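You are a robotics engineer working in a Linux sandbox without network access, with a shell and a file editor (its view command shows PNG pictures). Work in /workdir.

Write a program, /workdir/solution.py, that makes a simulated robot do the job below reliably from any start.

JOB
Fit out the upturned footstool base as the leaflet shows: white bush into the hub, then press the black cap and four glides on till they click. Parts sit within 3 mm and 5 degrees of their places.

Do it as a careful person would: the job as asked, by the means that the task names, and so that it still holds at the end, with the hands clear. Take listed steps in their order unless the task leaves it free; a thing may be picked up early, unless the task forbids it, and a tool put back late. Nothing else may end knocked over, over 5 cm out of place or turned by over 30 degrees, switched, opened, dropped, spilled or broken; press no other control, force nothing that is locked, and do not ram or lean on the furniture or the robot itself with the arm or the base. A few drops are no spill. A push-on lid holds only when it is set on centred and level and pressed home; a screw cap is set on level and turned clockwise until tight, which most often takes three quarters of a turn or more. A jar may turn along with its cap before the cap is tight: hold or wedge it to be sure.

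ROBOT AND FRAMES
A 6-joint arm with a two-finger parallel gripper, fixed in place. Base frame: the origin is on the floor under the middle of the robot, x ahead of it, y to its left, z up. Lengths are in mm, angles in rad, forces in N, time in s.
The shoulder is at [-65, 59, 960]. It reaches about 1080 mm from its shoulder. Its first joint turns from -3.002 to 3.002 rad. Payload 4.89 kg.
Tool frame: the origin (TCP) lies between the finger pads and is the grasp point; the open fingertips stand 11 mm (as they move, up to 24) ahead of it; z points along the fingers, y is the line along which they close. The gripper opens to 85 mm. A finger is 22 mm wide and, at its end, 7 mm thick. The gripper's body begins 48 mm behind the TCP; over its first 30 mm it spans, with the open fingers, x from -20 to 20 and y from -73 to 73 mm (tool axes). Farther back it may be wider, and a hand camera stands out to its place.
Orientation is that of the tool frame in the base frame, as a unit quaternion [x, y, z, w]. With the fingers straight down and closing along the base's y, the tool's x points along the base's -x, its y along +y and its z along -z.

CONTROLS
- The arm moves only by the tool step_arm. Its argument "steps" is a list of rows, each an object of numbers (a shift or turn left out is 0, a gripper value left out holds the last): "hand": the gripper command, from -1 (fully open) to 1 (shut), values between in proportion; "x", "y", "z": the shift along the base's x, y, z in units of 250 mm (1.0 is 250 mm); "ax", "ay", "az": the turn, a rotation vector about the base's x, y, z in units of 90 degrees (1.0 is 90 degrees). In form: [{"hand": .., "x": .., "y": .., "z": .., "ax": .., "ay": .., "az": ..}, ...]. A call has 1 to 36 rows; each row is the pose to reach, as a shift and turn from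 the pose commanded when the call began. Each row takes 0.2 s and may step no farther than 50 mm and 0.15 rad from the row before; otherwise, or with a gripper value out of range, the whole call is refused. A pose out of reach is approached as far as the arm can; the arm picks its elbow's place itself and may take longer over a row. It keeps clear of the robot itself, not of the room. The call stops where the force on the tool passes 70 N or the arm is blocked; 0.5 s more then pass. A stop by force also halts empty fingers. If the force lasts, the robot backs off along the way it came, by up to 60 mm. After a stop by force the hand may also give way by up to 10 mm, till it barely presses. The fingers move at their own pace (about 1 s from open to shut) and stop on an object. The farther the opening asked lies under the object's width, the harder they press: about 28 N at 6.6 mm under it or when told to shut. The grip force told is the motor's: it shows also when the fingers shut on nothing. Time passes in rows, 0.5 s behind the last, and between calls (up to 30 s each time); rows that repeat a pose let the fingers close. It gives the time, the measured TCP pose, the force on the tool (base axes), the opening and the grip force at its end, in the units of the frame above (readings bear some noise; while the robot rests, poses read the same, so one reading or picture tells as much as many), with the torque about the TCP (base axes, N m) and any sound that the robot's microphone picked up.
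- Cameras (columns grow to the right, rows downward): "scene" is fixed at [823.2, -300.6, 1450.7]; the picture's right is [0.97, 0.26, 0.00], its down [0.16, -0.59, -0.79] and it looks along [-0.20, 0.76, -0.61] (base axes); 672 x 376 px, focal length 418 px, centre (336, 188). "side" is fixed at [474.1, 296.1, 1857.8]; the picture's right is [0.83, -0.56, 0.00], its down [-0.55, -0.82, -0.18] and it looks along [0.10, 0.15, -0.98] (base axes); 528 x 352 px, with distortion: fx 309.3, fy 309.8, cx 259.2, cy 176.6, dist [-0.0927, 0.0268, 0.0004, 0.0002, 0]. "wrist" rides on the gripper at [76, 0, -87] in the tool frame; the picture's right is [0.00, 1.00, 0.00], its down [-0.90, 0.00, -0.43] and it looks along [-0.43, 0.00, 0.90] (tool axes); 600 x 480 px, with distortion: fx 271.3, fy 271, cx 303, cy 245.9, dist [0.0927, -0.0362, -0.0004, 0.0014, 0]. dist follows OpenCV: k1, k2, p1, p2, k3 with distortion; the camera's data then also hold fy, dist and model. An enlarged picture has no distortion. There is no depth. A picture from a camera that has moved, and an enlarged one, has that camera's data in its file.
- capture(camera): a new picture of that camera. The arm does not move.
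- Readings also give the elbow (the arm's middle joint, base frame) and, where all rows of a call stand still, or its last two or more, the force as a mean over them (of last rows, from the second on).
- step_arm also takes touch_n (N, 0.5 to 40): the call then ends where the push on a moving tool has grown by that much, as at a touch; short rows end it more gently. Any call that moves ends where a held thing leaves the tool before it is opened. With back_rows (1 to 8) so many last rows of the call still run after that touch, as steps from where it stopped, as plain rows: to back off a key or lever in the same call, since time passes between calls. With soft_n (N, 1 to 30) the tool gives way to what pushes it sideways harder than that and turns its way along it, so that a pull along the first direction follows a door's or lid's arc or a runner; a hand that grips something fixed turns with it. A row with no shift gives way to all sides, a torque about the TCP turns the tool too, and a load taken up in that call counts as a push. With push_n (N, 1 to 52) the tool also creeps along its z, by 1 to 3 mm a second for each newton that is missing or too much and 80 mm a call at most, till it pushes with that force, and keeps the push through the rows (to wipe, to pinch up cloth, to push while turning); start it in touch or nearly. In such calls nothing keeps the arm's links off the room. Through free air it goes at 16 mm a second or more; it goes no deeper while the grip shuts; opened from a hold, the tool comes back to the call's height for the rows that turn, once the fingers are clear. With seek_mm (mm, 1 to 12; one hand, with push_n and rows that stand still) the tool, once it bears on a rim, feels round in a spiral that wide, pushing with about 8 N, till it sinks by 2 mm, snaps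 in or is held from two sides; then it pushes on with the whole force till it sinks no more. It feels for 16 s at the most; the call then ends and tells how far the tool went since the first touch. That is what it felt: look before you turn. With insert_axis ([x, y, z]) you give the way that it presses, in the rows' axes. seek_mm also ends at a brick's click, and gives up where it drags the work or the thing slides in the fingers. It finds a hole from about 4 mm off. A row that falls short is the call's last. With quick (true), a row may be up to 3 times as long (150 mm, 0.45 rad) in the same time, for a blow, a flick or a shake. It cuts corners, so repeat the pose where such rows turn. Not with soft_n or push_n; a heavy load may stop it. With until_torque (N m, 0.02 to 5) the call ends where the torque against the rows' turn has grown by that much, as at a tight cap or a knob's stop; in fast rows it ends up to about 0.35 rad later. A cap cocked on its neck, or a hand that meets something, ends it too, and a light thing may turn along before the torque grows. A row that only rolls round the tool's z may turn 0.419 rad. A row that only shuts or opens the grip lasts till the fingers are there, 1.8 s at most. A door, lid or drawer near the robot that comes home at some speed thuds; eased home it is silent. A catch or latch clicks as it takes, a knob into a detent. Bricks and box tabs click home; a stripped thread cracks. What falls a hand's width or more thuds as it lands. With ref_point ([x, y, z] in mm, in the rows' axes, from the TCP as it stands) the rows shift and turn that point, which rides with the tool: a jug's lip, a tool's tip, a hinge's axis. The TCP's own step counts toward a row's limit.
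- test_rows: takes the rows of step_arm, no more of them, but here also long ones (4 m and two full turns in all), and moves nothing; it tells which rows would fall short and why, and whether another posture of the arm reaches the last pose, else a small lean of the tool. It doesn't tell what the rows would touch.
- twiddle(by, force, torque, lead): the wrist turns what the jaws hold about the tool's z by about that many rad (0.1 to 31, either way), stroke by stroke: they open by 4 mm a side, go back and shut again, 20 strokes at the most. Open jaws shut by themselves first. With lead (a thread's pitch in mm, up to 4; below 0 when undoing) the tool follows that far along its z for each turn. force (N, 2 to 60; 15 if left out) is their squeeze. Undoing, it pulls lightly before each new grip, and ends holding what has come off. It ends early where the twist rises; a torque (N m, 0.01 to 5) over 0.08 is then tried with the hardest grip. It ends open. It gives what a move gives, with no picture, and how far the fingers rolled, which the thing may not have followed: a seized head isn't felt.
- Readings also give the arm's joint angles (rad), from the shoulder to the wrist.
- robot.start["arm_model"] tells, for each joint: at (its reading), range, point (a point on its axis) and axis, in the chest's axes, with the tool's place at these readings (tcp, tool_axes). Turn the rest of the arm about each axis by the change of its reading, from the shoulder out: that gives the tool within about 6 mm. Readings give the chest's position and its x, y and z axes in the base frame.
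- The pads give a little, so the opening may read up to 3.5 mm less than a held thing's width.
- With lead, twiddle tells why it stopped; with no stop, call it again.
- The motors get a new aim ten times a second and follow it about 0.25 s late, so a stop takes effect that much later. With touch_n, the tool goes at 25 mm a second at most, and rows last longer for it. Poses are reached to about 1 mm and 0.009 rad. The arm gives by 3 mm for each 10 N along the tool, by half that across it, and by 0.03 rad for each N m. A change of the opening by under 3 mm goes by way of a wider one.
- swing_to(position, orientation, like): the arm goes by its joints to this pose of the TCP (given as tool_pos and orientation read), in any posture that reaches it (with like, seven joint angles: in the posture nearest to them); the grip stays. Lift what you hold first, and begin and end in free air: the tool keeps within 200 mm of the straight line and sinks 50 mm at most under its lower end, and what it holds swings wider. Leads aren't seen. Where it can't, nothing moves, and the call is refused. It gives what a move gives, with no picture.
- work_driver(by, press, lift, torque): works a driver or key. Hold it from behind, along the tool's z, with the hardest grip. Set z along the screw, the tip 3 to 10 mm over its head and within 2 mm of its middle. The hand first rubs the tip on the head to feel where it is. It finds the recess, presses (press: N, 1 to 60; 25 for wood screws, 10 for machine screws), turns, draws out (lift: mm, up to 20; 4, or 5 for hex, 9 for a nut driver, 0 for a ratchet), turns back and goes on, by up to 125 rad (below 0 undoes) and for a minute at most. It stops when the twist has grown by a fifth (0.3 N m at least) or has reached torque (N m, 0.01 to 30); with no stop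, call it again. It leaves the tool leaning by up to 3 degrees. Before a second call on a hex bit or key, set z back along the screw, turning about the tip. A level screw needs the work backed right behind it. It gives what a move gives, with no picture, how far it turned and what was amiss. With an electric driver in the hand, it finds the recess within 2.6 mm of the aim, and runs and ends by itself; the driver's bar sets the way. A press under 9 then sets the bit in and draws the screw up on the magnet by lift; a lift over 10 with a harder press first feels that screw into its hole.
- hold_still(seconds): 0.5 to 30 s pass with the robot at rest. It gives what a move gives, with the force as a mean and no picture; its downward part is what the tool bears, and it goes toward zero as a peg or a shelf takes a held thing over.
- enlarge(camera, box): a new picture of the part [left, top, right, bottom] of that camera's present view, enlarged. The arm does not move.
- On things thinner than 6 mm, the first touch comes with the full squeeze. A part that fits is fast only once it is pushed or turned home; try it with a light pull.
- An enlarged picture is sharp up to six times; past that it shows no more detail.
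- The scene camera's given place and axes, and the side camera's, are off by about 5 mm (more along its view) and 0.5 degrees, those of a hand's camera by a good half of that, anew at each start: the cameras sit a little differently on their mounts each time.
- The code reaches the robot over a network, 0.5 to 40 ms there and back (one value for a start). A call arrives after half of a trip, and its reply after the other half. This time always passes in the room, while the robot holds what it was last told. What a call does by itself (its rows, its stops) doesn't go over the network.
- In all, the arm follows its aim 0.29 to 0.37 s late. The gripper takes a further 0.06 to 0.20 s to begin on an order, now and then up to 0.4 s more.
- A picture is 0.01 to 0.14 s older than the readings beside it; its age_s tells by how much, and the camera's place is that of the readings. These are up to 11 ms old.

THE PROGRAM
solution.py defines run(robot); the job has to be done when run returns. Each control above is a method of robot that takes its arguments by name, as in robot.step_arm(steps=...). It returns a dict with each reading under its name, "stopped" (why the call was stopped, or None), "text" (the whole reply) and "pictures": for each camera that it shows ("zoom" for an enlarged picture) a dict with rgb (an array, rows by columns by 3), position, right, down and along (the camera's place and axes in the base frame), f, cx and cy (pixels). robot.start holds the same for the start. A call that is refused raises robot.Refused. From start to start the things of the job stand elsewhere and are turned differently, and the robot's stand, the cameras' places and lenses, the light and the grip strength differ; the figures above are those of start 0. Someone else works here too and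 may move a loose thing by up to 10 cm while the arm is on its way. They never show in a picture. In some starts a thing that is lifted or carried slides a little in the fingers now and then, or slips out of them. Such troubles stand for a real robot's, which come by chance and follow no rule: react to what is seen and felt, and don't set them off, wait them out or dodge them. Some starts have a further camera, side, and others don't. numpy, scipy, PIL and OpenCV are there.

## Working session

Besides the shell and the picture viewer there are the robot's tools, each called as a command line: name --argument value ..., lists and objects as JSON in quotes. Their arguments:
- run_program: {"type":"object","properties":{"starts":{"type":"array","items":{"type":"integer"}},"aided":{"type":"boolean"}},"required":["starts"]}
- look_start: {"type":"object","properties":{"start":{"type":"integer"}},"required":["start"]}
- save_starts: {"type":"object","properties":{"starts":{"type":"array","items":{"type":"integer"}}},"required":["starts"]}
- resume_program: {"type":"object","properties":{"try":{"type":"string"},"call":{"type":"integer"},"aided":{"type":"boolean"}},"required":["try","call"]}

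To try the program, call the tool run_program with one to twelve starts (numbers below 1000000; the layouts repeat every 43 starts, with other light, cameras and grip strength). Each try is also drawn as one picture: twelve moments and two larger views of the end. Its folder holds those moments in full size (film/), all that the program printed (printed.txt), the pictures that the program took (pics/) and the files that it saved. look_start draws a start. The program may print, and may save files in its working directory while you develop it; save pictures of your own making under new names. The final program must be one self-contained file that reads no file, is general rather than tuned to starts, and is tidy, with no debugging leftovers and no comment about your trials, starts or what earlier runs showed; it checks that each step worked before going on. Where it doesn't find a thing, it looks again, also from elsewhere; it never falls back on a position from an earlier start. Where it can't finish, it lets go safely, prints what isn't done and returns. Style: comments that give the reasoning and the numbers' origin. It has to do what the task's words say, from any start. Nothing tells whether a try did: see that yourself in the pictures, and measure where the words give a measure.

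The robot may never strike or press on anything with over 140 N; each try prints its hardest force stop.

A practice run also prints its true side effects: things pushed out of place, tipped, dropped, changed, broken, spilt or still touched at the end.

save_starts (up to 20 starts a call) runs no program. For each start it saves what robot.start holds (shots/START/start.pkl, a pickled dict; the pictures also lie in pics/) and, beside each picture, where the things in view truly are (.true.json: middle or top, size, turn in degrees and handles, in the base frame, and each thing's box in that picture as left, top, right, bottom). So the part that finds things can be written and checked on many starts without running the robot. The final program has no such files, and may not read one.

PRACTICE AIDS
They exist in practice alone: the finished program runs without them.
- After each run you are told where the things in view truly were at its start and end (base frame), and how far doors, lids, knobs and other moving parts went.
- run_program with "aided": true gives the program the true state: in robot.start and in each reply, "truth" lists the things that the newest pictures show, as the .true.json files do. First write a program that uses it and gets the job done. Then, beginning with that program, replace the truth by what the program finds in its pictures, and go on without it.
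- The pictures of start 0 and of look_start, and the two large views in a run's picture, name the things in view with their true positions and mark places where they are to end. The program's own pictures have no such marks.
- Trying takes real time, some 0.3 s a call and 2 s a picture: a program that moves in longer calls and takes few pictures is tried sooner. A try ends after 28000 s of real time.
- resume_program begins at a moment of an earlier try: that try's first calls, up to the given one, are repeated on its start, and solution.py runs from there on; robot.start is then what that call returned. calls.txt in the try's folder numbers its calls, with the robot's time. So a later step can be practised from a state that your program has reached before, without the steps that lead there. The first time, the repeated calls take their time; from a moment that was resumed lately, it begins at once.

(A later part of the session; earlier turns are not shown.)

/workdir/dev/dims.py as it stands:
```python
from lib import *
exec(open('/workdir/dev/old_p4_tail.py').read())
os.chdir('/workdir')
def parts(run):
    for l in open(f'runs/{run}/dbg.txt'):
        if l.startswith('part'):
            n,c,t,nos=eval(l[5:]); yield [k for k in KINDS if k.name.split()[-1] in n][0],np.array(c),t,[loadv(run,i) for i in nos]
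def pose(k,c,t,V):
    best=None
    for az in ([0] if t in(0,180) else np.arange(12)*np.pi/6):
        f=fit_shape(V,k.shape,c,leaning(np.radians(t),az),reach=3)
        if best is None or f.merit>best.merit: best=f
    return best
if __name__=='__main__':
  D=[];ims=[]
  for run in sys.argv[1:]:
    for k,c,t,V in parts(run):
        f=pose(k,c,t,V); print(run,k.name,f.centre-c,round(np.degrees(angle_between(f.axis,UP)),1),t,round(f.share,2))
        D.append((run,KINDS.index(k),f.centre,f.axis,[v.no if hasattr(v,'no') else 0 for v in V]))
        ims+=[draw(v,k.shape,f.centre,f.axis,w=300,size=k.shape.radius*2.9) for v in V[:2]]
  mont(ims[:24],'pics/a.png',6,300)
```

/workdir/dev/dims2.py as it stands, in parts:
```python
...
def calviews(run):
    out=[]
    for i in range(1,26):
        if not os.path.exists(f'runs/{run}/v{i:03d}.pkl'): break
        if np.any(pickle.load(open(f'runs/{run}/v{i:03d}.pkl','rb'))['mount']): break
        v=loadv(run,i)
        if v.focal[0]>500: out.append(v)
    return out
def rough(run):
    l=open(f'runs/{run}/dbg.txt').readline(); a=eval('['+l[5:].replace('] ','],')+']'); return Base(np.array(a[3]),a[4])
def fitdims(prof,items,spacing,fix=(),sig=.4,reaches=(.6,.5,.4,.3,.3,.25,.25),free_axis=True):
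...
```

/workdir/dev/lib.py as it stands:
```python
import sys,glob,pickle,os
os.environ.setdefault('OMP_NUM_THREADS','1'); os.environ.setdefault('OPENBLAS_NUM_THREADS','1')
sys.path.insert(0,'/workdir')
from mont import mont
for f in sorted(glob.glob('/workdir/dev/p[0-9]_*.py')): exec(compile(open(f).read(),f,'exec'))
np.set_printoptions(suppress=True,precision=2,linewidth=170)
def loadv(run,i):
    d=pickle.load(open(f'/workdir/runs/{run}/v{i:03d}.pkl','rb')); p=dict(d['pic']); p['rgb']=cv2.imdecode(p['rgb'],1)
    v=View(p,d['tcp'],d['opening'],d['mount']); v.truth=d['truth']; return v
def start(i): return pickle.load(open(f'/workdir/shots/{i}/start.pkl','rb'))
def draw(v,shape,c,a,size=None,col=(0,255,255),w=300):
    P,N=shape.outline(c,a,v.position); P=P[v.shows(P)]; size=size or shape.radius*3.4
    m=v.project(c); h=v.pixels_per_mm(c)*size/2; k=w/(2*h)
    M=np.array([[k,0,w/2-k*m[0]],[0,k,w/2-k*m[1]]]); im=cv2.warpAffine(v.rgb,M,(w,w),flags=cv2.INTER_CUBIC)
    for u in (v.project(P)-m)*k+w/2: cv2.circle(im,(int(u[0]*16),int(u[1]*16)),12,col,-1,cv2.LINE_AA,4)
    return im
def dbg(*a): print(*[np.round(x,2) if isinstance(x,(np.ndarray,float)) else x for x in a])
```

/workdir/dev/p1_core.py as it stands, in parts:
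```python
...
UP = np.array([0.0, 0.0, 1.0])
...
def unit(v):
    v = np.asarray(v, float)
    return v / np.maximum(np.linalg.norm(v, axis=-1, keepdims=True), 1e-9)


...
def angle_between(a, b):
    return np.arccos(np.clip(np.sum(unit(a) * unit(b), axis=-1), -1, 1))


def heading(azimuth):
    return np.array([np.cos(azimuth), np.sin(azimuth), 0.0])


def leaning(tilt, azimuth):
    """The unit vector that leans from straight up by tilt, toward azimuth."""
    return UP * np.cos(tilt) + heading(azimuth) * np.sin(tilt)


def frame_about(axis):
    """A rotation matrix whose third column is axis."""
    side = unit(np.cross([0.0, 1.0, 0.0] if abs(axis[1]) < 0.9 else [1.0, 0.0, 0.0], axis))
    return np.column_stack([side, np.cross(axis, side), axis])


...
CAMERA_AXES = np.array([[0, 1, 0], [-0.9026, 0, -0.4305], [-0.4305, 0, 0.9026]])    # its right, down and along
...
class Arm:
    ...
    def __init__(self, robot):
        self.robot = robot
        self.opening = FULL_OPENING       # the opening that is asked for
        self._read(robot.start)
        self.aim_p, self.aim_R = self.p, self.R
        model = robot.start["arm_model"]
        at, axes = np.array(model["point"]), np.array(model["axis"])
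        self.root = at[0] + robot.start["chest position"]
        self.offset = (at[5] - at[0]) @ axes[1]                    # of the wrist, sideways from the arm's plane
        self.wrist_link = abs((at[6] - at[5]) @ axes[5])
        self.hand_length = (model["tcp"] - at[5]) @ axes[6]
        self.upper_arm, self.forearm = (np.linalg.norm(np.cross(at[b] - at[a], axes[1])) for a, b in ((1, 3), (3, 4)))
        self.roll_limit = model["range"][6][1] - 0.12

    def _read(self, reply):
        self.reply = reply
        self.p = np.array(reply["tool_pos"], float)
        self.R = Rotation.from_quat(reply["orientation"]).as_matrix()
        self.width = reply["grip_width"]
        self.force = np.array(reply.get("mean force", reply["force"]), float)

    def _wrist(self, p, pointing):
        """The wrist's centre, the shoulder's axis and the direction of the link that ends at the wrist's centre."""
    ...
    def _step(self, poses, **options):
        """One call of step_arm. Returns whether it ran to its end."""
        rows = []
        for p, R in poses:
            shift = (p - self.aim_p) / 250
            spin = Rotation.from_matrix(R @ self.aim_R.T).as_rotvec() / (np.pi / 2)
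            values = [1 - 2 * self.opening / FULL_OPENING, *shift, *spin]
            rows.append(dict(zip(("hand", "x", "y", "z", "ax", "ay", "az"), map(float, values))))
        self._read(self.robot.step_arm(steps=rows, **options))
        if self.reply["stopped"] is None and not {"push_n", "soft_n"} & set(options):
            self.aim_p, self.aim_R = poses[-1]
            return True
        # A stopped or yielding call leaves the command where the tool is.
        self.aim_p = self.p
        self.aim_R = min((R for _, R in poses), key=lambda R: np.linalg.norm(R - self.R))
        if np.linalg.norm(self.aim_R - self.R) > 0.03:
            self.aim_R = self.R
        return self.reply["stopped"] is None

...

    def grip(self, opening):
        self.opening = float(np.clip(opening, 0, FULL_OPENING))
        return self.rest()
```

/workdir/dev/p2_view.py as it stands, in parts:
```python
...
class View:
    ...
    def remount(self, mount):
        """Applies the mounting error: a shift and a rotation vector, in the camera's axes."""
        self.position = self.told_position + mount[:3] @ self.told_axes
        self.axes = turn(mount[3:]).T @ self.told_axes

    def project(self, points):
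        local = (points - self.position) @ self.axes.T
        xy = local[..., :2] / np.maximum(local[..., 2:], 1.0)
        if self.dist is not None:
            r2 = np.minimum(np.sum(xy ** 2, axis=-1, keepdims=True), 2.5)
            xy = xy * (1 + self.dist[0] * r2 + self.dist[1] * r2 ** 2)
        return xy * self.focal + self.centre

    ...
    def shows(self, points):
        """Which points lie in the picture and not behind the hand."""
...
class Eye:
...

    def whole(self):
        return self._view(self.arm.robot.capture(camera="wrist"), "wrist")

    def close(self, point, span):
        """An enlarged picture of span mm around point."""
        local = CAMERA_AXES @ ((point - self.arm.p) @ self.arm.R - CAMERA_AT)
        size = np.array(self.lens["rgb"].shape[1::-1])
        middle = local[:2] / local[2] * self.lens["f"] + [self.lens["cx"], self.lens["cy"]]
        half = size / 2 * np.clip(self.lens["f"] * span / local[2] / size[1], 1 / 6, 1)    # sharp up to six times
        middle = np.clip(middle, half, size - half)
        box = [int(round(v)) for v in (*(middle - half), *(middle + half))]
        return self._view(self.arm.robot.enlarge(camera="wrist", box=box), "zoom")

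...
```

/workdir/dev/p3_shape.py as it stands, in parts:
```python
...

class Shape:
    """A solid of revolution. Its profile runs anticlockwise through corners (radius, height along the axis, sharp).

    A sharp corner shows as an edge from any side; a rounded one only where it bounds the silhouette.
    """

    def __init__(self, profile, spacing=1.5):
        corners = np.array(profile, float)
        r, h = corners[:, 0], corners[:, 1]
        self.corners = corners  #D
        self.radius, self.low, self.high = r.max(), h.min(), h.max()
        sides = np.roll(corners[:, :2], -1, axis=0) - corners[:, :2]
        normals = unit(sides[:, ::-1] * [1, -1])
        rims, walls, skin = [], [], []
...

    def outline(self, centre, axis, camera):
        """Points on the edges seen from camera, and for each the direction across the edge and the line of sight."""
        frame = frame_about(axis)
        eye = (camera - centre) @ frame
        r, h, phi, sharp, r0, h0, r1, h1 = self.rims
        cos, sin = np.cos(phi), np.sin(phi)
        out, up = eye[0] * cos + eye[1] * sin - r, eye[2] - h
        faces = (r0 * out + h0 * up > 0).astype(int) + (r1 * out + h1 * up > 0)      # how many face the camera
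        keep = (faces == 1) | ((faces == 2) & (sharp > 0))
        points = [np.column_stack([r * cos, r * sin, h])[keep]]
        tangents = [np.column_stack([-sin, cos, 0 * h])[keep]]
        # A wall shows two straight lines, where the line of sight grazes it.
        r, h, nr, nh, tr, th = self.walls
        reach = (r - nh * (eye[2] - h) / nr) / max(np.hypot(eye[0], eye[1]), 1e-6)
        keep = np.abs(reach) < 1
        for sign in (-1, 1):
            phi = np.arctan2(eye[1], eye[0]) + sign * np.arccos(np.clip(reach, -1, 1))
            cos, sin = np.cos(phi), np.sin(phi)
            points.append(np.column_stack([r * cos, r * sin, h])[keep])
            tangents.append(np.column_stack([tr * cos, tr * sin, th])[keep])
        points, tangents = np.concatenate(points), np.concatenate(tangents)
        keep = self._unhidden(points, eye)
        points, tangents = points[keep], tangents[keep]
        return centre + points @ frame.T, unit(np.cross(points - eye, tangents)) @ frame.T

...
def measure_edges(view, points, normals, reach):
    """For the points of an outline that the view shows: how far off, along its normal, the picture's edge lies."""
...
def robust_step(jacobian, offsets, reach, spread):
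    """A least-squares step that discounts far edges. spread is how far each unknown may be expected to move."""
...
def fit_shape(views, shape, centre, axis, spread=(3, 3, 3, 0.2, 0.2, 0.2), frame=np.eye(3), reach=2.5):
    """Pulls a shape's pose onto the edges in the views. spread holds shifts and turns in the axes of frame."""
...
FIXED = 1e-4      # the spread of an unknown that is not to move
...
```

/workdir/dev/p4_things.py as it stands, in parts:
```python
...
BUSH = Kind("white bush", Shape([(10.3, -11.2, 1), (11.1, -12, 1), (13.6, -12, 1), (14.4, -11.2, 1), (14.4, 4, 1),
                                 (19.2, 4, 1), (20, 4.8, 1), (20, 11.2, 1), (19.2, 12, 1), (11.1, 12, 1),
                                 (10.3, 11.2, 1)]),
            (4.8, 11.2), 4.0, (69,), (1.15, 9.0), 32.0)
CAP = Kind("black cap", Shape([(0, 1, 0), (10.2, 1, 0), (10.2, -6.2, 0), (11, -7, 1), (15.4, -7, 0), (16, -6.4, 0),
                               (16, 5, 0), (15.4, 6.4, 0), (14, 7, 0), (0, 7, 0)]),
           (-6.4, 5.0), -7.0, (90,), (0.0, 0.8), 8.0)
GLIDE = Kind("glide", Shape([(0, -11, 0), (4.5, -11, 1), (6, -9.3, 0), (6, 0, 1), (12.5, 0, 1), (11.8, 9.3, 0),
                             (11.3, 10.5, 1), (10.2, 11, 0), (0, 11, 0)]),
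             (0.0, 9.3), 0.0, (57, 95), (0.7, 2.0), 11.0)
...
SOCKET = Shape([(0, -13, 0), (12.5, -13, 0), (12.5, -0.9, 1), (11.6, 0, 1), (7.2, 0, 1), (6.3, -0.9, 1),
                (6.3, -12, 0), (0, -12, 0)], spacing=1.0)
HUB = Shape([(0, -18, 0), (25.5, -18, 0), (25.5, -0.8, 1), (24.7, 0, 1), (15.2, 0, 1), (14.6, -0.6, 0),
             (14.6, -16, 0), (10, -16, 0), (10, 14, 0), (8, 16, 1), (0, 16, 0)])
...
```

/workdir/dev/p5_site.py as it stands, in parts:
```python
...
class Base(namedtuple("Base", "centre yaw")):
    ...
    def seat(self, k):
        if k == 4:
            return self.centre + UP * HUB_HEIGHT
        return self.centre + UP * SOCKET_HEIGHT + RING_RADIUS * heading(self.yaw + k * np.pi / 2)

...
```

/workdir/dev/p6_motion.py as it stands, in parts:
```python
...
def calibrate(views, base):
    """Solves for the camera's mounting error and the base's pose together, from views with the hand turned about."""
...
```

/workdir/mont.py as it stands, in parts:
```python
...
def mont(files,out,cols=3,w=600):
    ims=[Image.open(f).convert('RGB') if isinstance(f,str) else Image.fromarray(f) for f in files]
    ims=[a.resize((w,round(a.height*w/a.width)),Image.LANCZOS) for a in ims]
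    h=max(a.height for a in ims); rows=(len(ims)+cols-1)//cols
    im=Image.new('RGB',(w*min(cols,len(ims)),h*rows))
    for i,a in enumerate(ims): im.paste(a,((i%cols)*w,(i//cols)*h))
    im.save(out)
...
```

```bash
cd /workdir/dev; sed -i 's/^RING_RADIUS, TUBE_RADIUS, RING_HEIGHT = .*/RING_RADIUS, TUBE_RADIUS, RING_HEIGHT = 137.1, 8.8, 84.2/; s/^SOCKET_HEIGHT, HUB_HEIGHT = .*/SOCKET_HEIGHT, HUB_HEIGHT = 96.5, 74.3/' p4_things.py
cat > /tmp/a.py <<'E'
import sys; sys.path.insert(0,'/workdir/dev')
from dims2 import *
IT={k:[] for k in ('socket','hub','white bush','black cap','glide')}
for run in ['010_start6','010_start13','010_start8','010_start28','010_start42','009_start1','009_start9','009_start28']:
    V=calviews(run); m,B=calibrate(V,rough(run))
    for v in V: v.remount(m)
    if run[:3]=='010':
      for k in range(5):
        W=[v for v in V if np.linalg.norm(v.project(B.seat(k))-v.size/2)<200]
        if len(W)>2: IT['hub' if k==4 else 'socket'].append((W,B.seat(k),UP))
    for k,c,t,V in parts(run):
        for v in V: v.remount(m)
        f=pose(k,c,t,V); print('   ',k.name,f.centre-c,round(np.degrees(angle_between(f.axis,UP)),1),t,round(f.share,2))
        IT[k.name].append((V,f.centre,f.axis if t not in (0,180) else leaning(np.radians(t),0)))
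pickle.dump(IT,open('/tmp/it.pkl','wb'))
E
python3 /tmp/a.py | grep -v '^calib'; cat > /tmp/b.py <<'E'
import sys; sys.path.insert(0,'/workdir/dev')
from dims2 import *
IT=pickle.load(open('/tmp/it.pkl','rb')); ims=[]
for n,sh,fix in (('socket',SOCKET,(7,)),('hub',HUB,(7,)),('white bush',BUSH.shape,(17,)),('black cap',CAP.shape,(17,19)),('glide',GLIDE.shape,(9,))):
    print(n); p,items=fitdims(sh.corners,IT[n],1.,fix,reaches=(.9,.7,.5,.4,.3,.3,.25,.25)); s=Shape(p,1.)
    if n in('socket','hub'): continue
    for V,c,a in (items[:8] if n=='glide' else items[:4]): ims.append(draw(V[1],s,c,a,w=440,size=s.radius*2.8))
mont(ims,'pics/a.png',4,440)
E
python3 /tmp/b.py
```

```text
    white bush [-0.27 -0.62 -0.59] 0.2 0 0.63
    black cap [-0.87 -0.28 -0.38] 0.9 0 0.61
    glide [-0.78 -0.65  0.53] 2.3 0 0.47
    glide [-0.77 -0.71 -0.85] 179.6 180 0.61
    white bush [ 0.17  0.61 -0.36] 179.3 180 0.65
    black cap [-0.32  1.04 -0.58] 29.5 31 0.67
    glide [-0.45  0.17  0.57] 4.0 0 0.38
    white bush [ 0.32 -0.56 -0.11] 0.3 0 0.87
    black cap [ 0.34 -0.78  0.17] 27.2 27 0.75
    glide [ 0.07 -0.77  0.25] 94.4 95 0.62
    glide [ 0.37 -0.67  0.94] 1.8 0 0.48
    white bush [0.18 0.7  0.08] 0.1 0 0.86
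    black cap [-0.41  0.34 -0.03] 1.0 0 0.83
    glide [-1.15  0.79  0.36] 94.0 95 0.59
    glide [ 0.33 -0.33  0.98] 1.1 0 0.57
    white bush [-1.02 -1.16  0.63] 69.4 69 0.7
    black cap [ 0.46 -0.54  0.47] 1.3 0 0.64
    glide [ 0.1  -0.84  1.24] 0.5 0 0.48
    white bush [0.18 0.77 0.04] 179.7 180 0.64
    black cap [ 0.1   0.91 -0.15] 31.0 31 0.81
    glide [-0.27  0.1   1.04] 1.0 0 0.49
socket
[(0.0, -13.0, 0), (12.46, -13.24, 0), (12.49, -0.87, 1), (11.71, 0.0, 1), (7.26, 0.0, 1), (6.49, -0.92, 1), (6.3, -12.0, 0), (0.0, -12.0, 0)] med 0.052
hub
[(0.0, -18.0, 0), (26.04, -18.42, 0), (24.97, -0.26, 1), (24.99, -0.0, 1), (15.34, 0.01, 1), (15.23, -0.66, 0), (14.6, -16.0, 0), (9.98, -16.0, 0), (10.07, 14.31, 0), (8.03, 16.11, 1), (-0.0, 16.0, 0)] med 0.064
white bush
[(10.36, -11.18, 1), (11.08, -12.04, 1), (13.34, -11.99, 1), (14.04, -11.16, 1), (14.17, 3.95, 1), (19.37, 3.89, 1), (20.03, 4.8, 1), (20.0, 11.1, 1), (19.26, 12.0, 1), (11.08, 12.04, 1), (10.36, 11.11, 1)] med 0.095
black cap
[(0.0, 1.0, 0), (10.2, 1.0, 0), (10.2, -6.2, 0), (11.0, -7.0, 1), (15.42, -7.04, 0), (15.97, -6.38, 0), (15.95, 5.02, 0), (15.39, 6.31, 0), (14.04, 7.0, 0), (0.0, 7.0, 0)] med 0.088
glide
[(0.0, -11.0, 0), (4.63, -11.2, 1), (6.01, -9.28, 0), (5.96, 0.02, 1), (12.48, 0.0, 1), (12.18, 9.38, 0), (11.54, 10.33, 1), (10.18, 11.01, 0), (-0.0, 11.0, 0)] med 0.127
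```

View /workdir/pics/a.png

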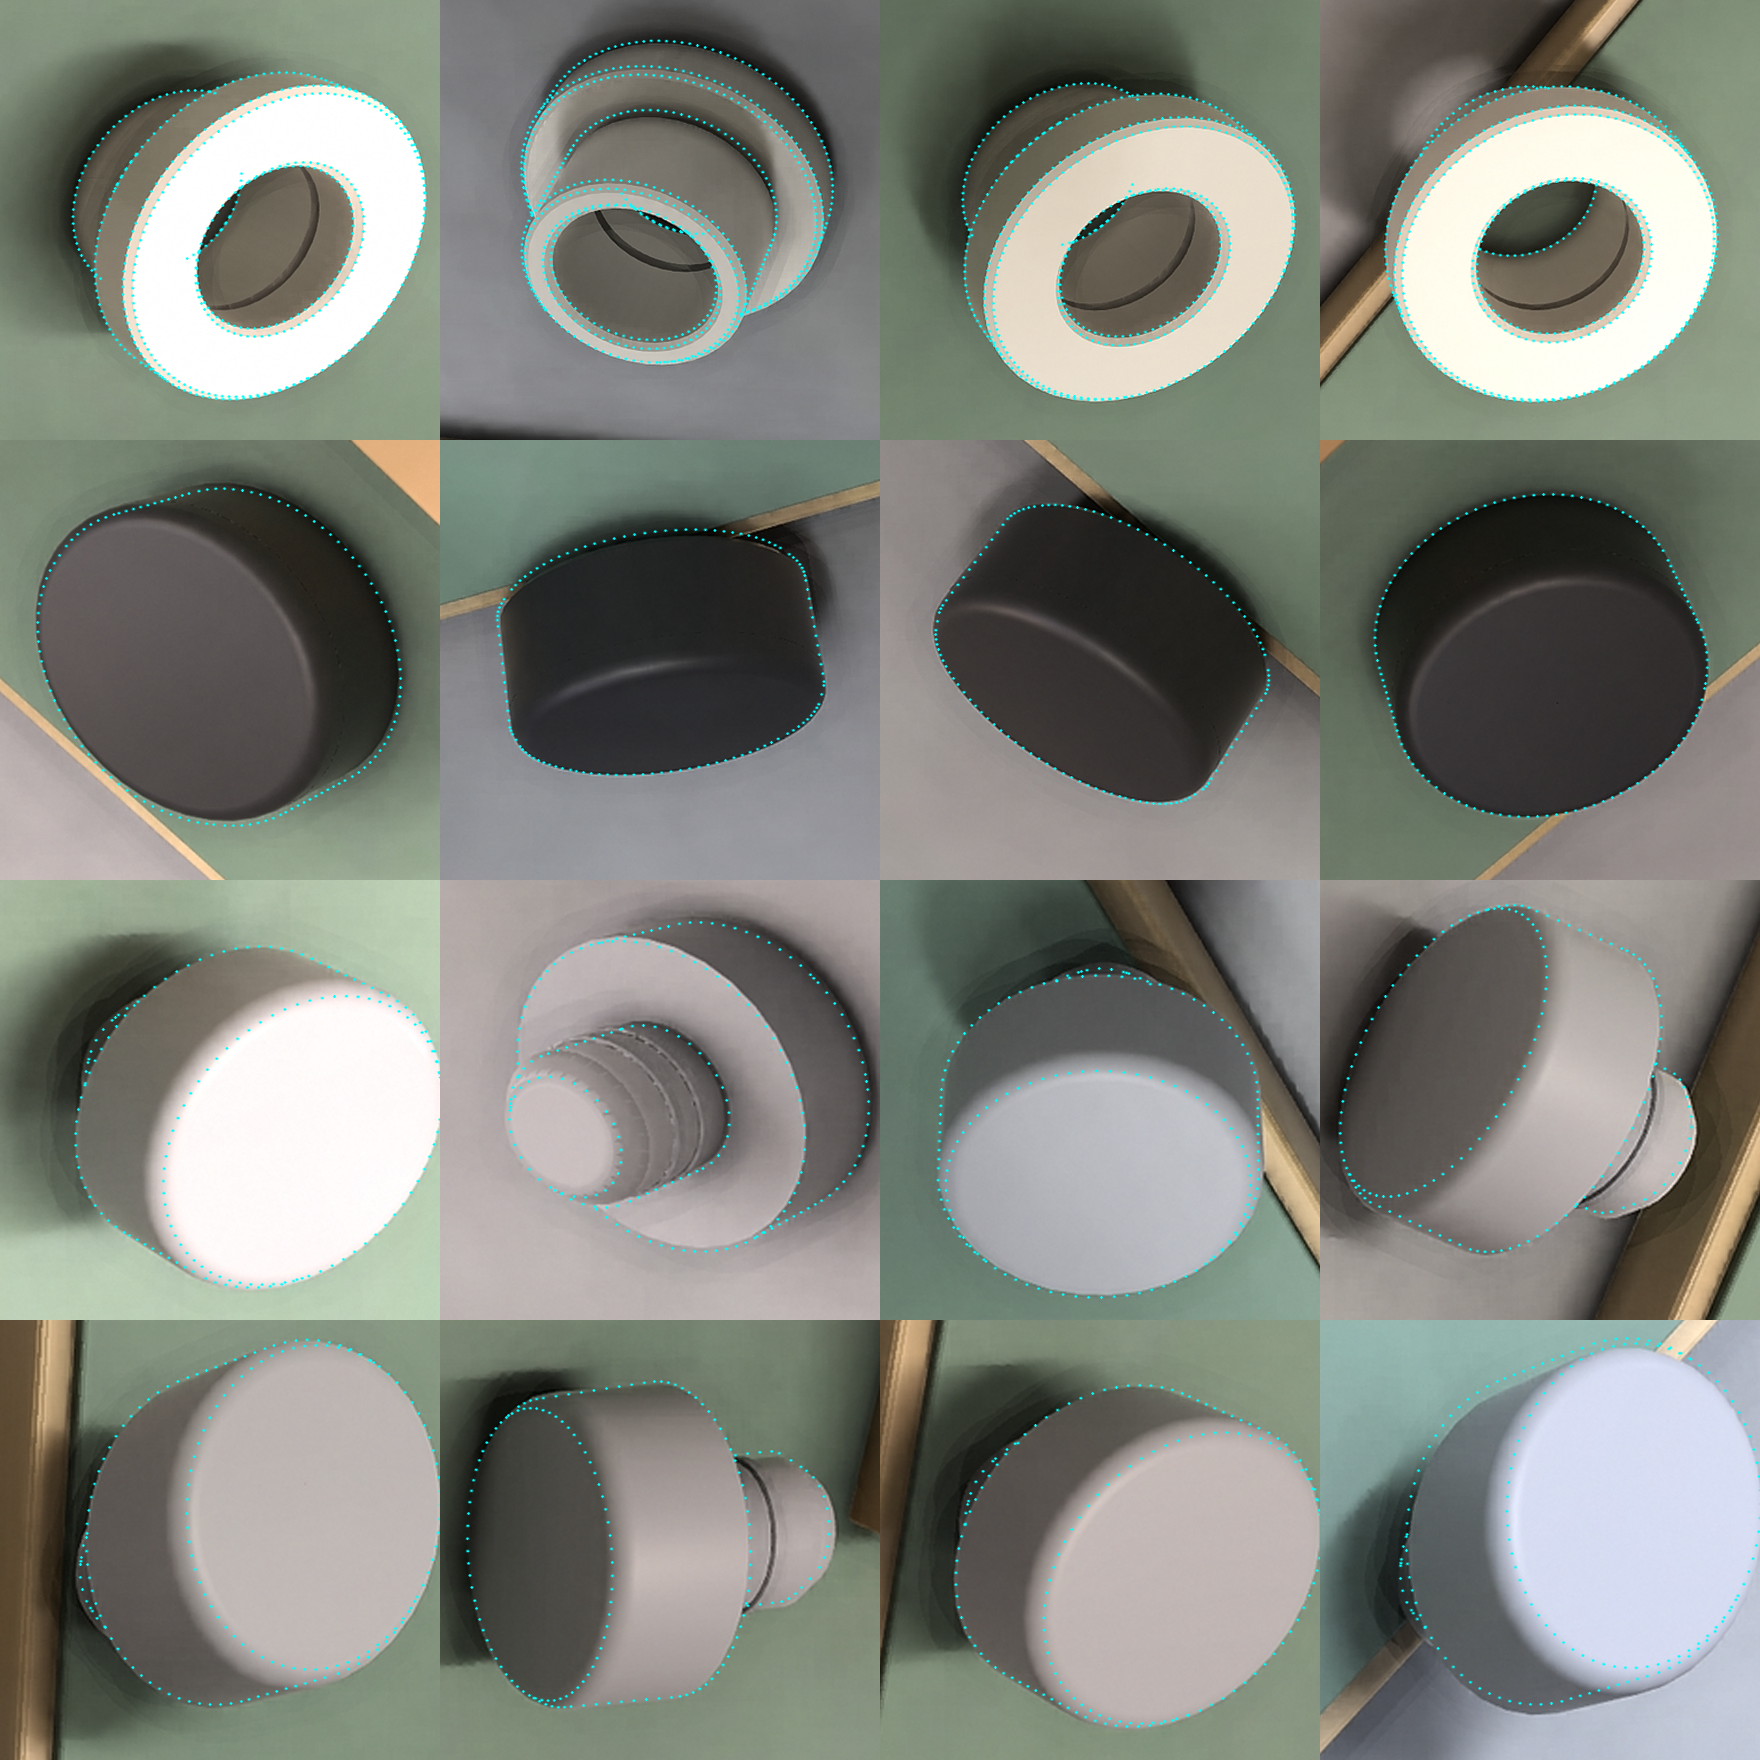

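```bash
cd /workdir/dev; cat > /tmp/b.py <<'E'
import sys; sys.path.insert(0,'/workdir/dev')
from dims2 import *
IT=pickle.load(open('/tmp/it.pkl','rb')); ims=[]
G=[(0,-11,0),(4.5,-11,0),(6,-9.3,0),(6,0,0),(12.5,0,1),(12.5,8.8,0),(12.15,10,0),(11.4,10.7,0),(10.3,11,0),(0,11,0)]
B=[(10.36,-11.2,1),(11.1,-12,1),(13.3,-12,1),(14.05,-11.2,1),(14.05,3,1),(19.2,3,1),(20,3.8,1),(20,11.1,1),(19.2,12,1),(11.1,12,1),(10.36,11.1,1)]
H=[(0,-18,0),(26,-18.4,0),(26,-1,1),(25,0,1),(15.3,0,1),(14.5,-0.8,0),(14.5,-16,0),(10,-16,0),(10,14.3,0),(8,16,1),(0,16,0)]
for n,prof,fix in (('hub',H,(7,)),('white bush',B,(17,)),('black cap',CAP.shape.corners,(17,19)),('glide',G,(17,19))):
    print(n); p,items=fitdims(prof,IT[n],1.,fix,reaches=(1.2,.9,.7,.5,.4,.3,.3,.25,.25)); s=Shape(p,1.)
    for V,c,a in items:
        d=[]
        for v in V:
            F=frame_about(unit(c-v.position)); f=fit_shape([v],s,c,a,(3,3,FIXED,FIXED,FIXED,FIXED),F,reach=1); d.append(f'{np.linalg.norm(f.centre-c):.2f}/{f.share:.2f}')
        if n!='hub': print('  ',round(c[2],1),round(np.degrees(angle_between(a,UP))),*d)
E
python3 /tmp/b.py
```

```text
hub
[(0.0, -18.0, 0), (26.01, -18.63, 0), (25.98, -1.02, 1), (24.99, -0.0, 1), (15.35, 0.03, 1), (15.2, -0.87, 0), (14.5, -16.0, 0), (9.98, -16.0, 0), (10.05, 14.57, 0), (8.02, 16.12, 1), (-0.0, 16.0, 0)] med 0.059
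white bush
[(10.37, -11.31, 1), (11.09, -12.18, 1), (13.29, -12.15, 1), (14.01, -11.28, 1), (14.07, 2.85, 1), (19.33, 3.4, 1), (20.0, 4.56, 1), (19.99, 11.02, 1), (19.27, 12.0, 1), (11.08, 11.96, 1), (10.36, 11.01, 1)] med 0.098
   762.5 0 1.00/0.86 0.02/0.91 0.03/0.82 0.74/0.84
   751.4 180 0.07/0.80 0.41/0.91 0.04/0.84 0.10/0.77
   763.0 0 0.17/0.87 0.15/0.96 0.24/0.90 0.20/0.91
   763.2 0 0.06/0.84 0.09/0.92 0.12/0.91 0.28/0.96
   757.7 70 0.61/0.77 0.03/0.86 0.08/0.84 1.19/0.72
   751.9 180 0.47/0.78 0.04/0.87 0.30/0.89 0.21/0.76
black cap
[(0.0, 1.0, 0), (10.2, 1.0, 0), (10.2, -6.2, 0), (11.0, -7.0, 1), (15.42, -7.05, 0), (15.97, -6.36, 0), (15.95, 5.02, 0), (15.41, 6.3, 0), (14.04, 7.0, 0), (0.0, 7.0, 0)] med 0.089
   757.6 0 0.23/0.88 0.59/0.79 0.14/0.87 0.46/0.98
   753.4 30 0.80/0.98 0.23/0.71 0.17/0.90 0.04/0.90
   753.3 28 0.37/0.86 0.27/0.87 0.11/0.88 0.15/0.84
   757.9 0 0.21/0.79 0.05/0.93 0.08/0.85 0.44/0.89
   758.4 0 0.04/0.82 0.77/0.77 0.60/0.80 0.02/0.79
   753.9 31 0.25/0.98 0.02/0.84 0.20/0.80 0.05/0.79
glide
[(0.0, -11.0, 0), (4.71, -11.09, 0), (6.04, -9.37, 0), (5.96, 0.0, 0), (12.45, 0.28, 1), (12.4, 8.8, 0), (12.17, 9.94, 0), (11.4, 10.69, 0), (10.28, 11.0, 0), (-0.0, 11.0, 0)] med 0.106
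   762.2 0 0.53/0.91 0.05/0.89 0.56/0.84 0.29/0.82
   750.4 180 0.06/0.69 0.34/0.75 0.04/0.81 0.47/0.74
   762.1 0 0.03/0.91 0.29/0.77 0.29/0.80 0.48/0.84
   752.2 95 0.59/0.91 0.28/0.77 0.05/0.75 0.05/0.87
   762.4 0 0.52/0.79 0.17/0.91 0.24/0.90 0.05/0.76
   763.3 94 0.20/0.88 0.20/0.82 0.87/0.78 0.23/0.89
   762.5 0 0.56/0.89 0.11/0.90 0.14/0.88 0.45/0.89
   763.0 0 0.47/0.77 0.82/0.82 0.07/0.87 0.08/0.85
   762.5 0 0.03/0.79 0.23/0.87 0.08/0.90 0.42/0.75
```

```bash
cd /workdir/dev; cat > p4_things.py <<'E'


# ----------------------------------------------------------------------------------------------------- the job's things

# A kind of part. Its axis points up when it is fitted, and heights count from its centre.
#   count: how many the job has            band: the heights between which the fingers hold it
#   home: its centre's height over its seat when it is fitted      entry: the same when it first meets the seat
#   side_tilts: the angles in degrees at which it rests on its side
Kind = namedtuple("Kind", "name shape count band home entry side_tilts")

BUSH = Kind("white bush",
            Shape([(10.35, -11.2, CRISP), (11.1, -12, CRISP), (13.3, -12, CRISP), (14.05, -11.2, CRISP),
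                   (14.05, 3.1, CRISP), (19.3, 3.1, CRISP), (20, 4.1, CRISP), (20, 11.1, CRISP), (19.25, 12, CRISP),
                   (11.1, 12, CRISP), (10.35, 11.1, CRISP)]),
            count=1, band=(4.0, 11.0), home=-3.1, entry=28.0, side_tilts=(69,))
CAP = Kind("black cap",
           Shape([(0, 1, ROUND), (10.2, 1, ROUND), (10.2, -6.2, ROUND), (11, -7, CRISP), (15.4, -7, ROUND),
                  (15.95, -6.4, ROUND), (15.95, 5, ROUND), (15.4, 6.3, SHADED), (14, 7, ROUND), (0, 7, ROUND)]),
           count=1, band=(-6.4, 5.0), home=15.7, entry=23.0, side_tilts=(90,))
GLIDE = Kind("glide",
             Shape([(0, -11, ROUND), (4.7, -11, SHADED), (6, -9.3, ROUND), (6, 0.2, ROUND), (12.45, 0.2, CRISP),
                    (12.4, 8.8, ROUND), (12.15, 9.95, SHADED), (11.4, 10.7, ROUND), (10.3, 11, ROUND), (0, 11, ROUND)]),
             count=4, band=(0.2, 9.2), home=-0.2, entry=11.0, side_tilts=(57, 95))
KINDS = (BUSH, CAP, GLIDE)

Part = namedtuple("Part", "kind centre axis")

# The seats, with heights from their top faces. The hub has its steel post in the middle.
SOCKET = Shape([(0, -13.2, ROUND), (12.5, -13.2, ROUND), (12.5, -0.9, CRISP), (11.7, 0, CRISP), (7.25, 0, CRISP),
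                (6.5, -0.9, CRISP), (6.5, -12, ROUND), (0, -12, ROUND)], spacing=1.0)
POST = [(10, 14.4, ROUND), (8, 16.1, CRISP), (0, 16.1, ROUND)]
HUB_WALL = [(0, -18.5, ROUND), (26, -18.5, ROUND), (26, -1, CRISP), (25, 0, CRISP)]
HUB = Shape(HUB_WALL + [(15.35, 0, CRISP), (14.5, -0.9, ROUND), (14.5, -16, ROUND), (10, -16, ROUND)] + POST)
BUSHED_HUB = Shape(HUB_WALL + [(19.3, 0, ROUND), (20, 1, CRISP), (20, 8, CRISP), (19.25, 8.9, CRISP), (11.1, 8.9, CRISP),
                               (10, 7.6, ROUND)] + POST)

# The base and the board under it; heights from the board's top.
RING_RADIUS, TUBE_RADIUS, RING_HEIGHT = 137.1, 8.8, 84.2
SOCKET_HEIGHT, HUB_HEIGHT = 96.5, 74.3
SPOKE_RADIUS, SPOKE_CURVE = 7.5, np.polynomial.Polynomial.fit([25, 76, 124], [26, 36, 67], 2)      # height by radius
PLATE_HALF, PLATE_THICKNESS = 85.0, 6.0
BOARD_HALF, BOARD_THICKNESS = np.array([310.0, 170.0]), 11.0
STRIP_AT, STRIP_HALF = np.array([230.0, -49.0]), np.array([15.0, 43.0, 16.0])       # the two wooden strips
LEAFLET_WIDTH = 420.0


def chroma(rgb):
    """Log colour ratios: (green against red and blue, red against blue)."""
    r, g, b = np.moveaxis(np.log(np.asarray(rgb) + 10.0), -1, 0)
    return np.stack([g - (r + b) / 2, r - b], axis=-1)
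E
python3 - <<'E'
s=open('p3_shape.py').read()
s=s.replace('''class Shape:
    """A solid of revolution. Its profile runs anticlockwise through corners (radius, height along the axis, sharp).

    A sharp corner shows as an edge from any side; a rounded one only where it bounds the silhouette.
    """
''','''# How a corner shows: only where it bounds the silhouette, as a change of shade that wanders with the light (good for
# finding a part but not for measuring it), or as a true edge from any side.
ROUND, SHADED, CRISP = 0, 1, 2


class Shape:
    """A solid of revolution. Its profile runs anticlockwise through corners: (radius, height, how it shows)."""
''')
s=s.replace("def outline(self, centre, axis, camera):","def outline(self, centre, axis, camera, least=CRISP):").replace("r, h, phi, sharp, r0","r, h, phi, shows, r0").replace("(sharp > 0)","(shows >= least)")
open('p3_shape.py','w').write(s)
s=open('p2_view.py').read()
s=s.replace('''    def whole(self):
''','''    def whole(self):
        self.arm.settle()
''').replace('''        local = CAMERA_AXES @ ((point - self.arm.p)''','''        self.arm.settle()
        local = CAMERA_AXES @ ((point - self.arm.p)''')
open('p2_view.py','w').write(s)
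s=open('p1_core.py').read()
s=s.replace('''        self._read(self.robot.step_arm(steps=rows, **options))
''','''        self._read(self.robot.step_arm(steps=rows, **options))
        self.settled = False
''').replace('''    def grip(self, opening):''','''    def settle(self):
        """Lets the last of a move die away, since a picture is a little older than the readings beside it."""
        if not self.settled:
            self._read(self.robot.hold_still(seconds=0.5))
            self.settled = True

    def grip(self, opening):''').replace('''        self._read(robot.start)
''','''        self.settled, self.clicks = True, 0
        self._read(robot.start)
''').replace('''        self.force = np.array(reply.get("mean force", reply["force"]), float)
''','''        self.force = np.array(reply.get("mean force", reply["force"]), float)
        self.clicks += "snap" in reply["text"] or "click" in reply["text"]
''')
open('p1_core.py','w').write(s)
E
cat > /tmp/a.py <<'E'
import sys; sys.path.insert(0,'/workdir/dev')
from lib import *
os.chdir('/workdir'); print(start(3).keys()); print(start(3)['text'][:600])
from dims2 import calviews,rough
def tube(P,T,r,cam):
    n=unit(np.cross(P-cam,T)); return np.concatenate([P+r*n,P-r*n]),np.concatenate([n,n])
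def cat(l): return np.concatenate([a for a,b in l]),np.concatenate([b for a,b in l])
def ring(p,cam):
    a=np.linspace(0,2*np.pi,160); a=a[abs((a%(np.pi/2))-np.pi/4)<.63]+yaw; H=np.array([heading(t) for t in a]); return tube(c+H*p[0]+UP*p[1],np.cross(UP,H),p[2],cam)
def spokes(p,cam):
    r=np.linspace(35,115,20); z=np.polyval(np.polyfit([25,75,125],p[:3],2),r); dz=np.gradient(z,r)
    return cat([tube(c+r[:,None]*h+z[:,None]*UP,h+dz[:,None]*UP,p[3],cam) for h in [heading(yaw+q*np.pi/2) for q in range(4)]])
def plate(p,cam):
    return cat([tube(c+h*p[0]+np.cross(UP,h)*np.linspace(-60,60,20)[:,None]+UP*p[1],np.cross(UP,h),0,cam) for h in [heading(yaw+np.pi/4+q*np.pi/2) for q in range(4)]])
def strips(p,cam):
    u,w=AX[:2]; t=np.linspace(-1,1,15)[:,None]; o=[]
    for s in (-1,1):
        m=c+u*s*p[0]+w*p[1]+UP*16
        for k in (-1,1): o+=[tube(m+u*k*p[2]+w*t*38,w+0*t,0,cam),tube(m+w*k*p[3]+u*t*12,u+0*t,0,cam)]
    return cat(o)
def board(p,cam):
    u,w=AX[:2]; t=np.linspace(-1,1,45)[:,None]; o=[]
    for k in (-1,1): o+=[tube(c+u*k*p[0]+w*t*160,w+0*t,0,cam),tube(c+w*k*p[1]+u*t*300,u+0*t,0,cam)]
    return cat(o)
def fit(f,p,reach0):
    p=np.array(p,float)
    for reach in np.geomspace(reach0,1.2,12):
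        J=[];O=[]
        for v in V:
            P,N=f(p,v.position); s=v.shows(P); _,_,o,ok=measure_edges(v,P,N,reach)
            D=np.array([np.sum((f(p+e*.01,v.position)[0]-P)*N,1)/.01 for e in np.eye(len(p))]).T[s]
            J.append(D[ok]);O.append(o[ok])
        p=p+robust_step(np.concatenate(J),np.concatenate(O),reach,[5]*len(p))
    print(f.__name__,p,end=' '); return p
for run in ('010_start8','010_start28','010_start42'):
    m,B=calibrate(calviews(run),rough(run)); c,yaw=B; AX=pickle.load(open(f'runs/{run}/site.pkl','rb'))['axes']
    V=[loadv(run,i) for i in range(1,28)]; V=[v for v in V if v.focal[0]<900]
    for v in V: v.remount(m)
    fit(ring,[137,84,9],3); fit(spokes,[26,36,68,7.5],3); fit(plate,[85,6],3); fit(strips,[230,-49,15,43],4); fit(board,[308,168],3); print()
E
python3 /tmp/a.py
```

```text
dict_keys(['stopped', 'text', 'time_s', 'tool_pos', 'orientation', 'force', 'moment', 'grip_width', 'grasp_force', 'joint angles', 'elbow', 'chest position', 'chest axes', 'pictures', 'arm_model'])
time_s: 0.0
tool_pos: [451.6, -106.3, 1040.3]
orientation: [0.0, 1.0, 0.0, 0.0]
force: [0.1, -0.3, -0.1]
moment: [-0.01, -0.01, 0.01]
grip_width: 85.1
grasp_force: 0.0
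joint angles: [-0.6, -0.234, 0.0, 2.039, 1.805, 1.571, -0.6]
elbow: [-15.8, 61.1, 1376.3]
chest position: [-0.1, 0.1, 960.0]
chest axes: [[1.0, 0.0, 0.0], [0.0, 1.0, 0.0], [0.0, 0.0, 1.0]]
calib 16 [ 0.8  -2.41 -2.83] [ 0.22 -0.15  0.56] [558.44 444.9  750.74] -0.29 0.1 0.24
ring [137.    83.58   8.81] spokes [26.15 35.04 67.17  7.83] plate [84.17  5.23] strips [230.02 -50.4   14.94  42.69] board [306.97 166.51] 
calib 17 [ 1.39 -2.25  2.34] [-0.14  0.36 -0.24] [629.11 375.24 751.07] 0.18 0.06 0.2
ring [137.08  83.42   8.85] spokes [26.09 35.09 67.23  7.86] plate [82.9   7.36] strips [230.18 -50.21  14.86  42.38] board [307.19 166.19] 
calib 17 [-3.92  0.42 -5.88] [-0.29 -0.02  0.37] [560.28 219.35 751.43] 44.91 0.14 0.39
ring [136.97  83.71   8.83] spokes [25.96 35.19 67.39  7.83] plate [84.55  5.13] strips [230.01 -50.08  14.89  42.82] board [309.61 169.74] 
```

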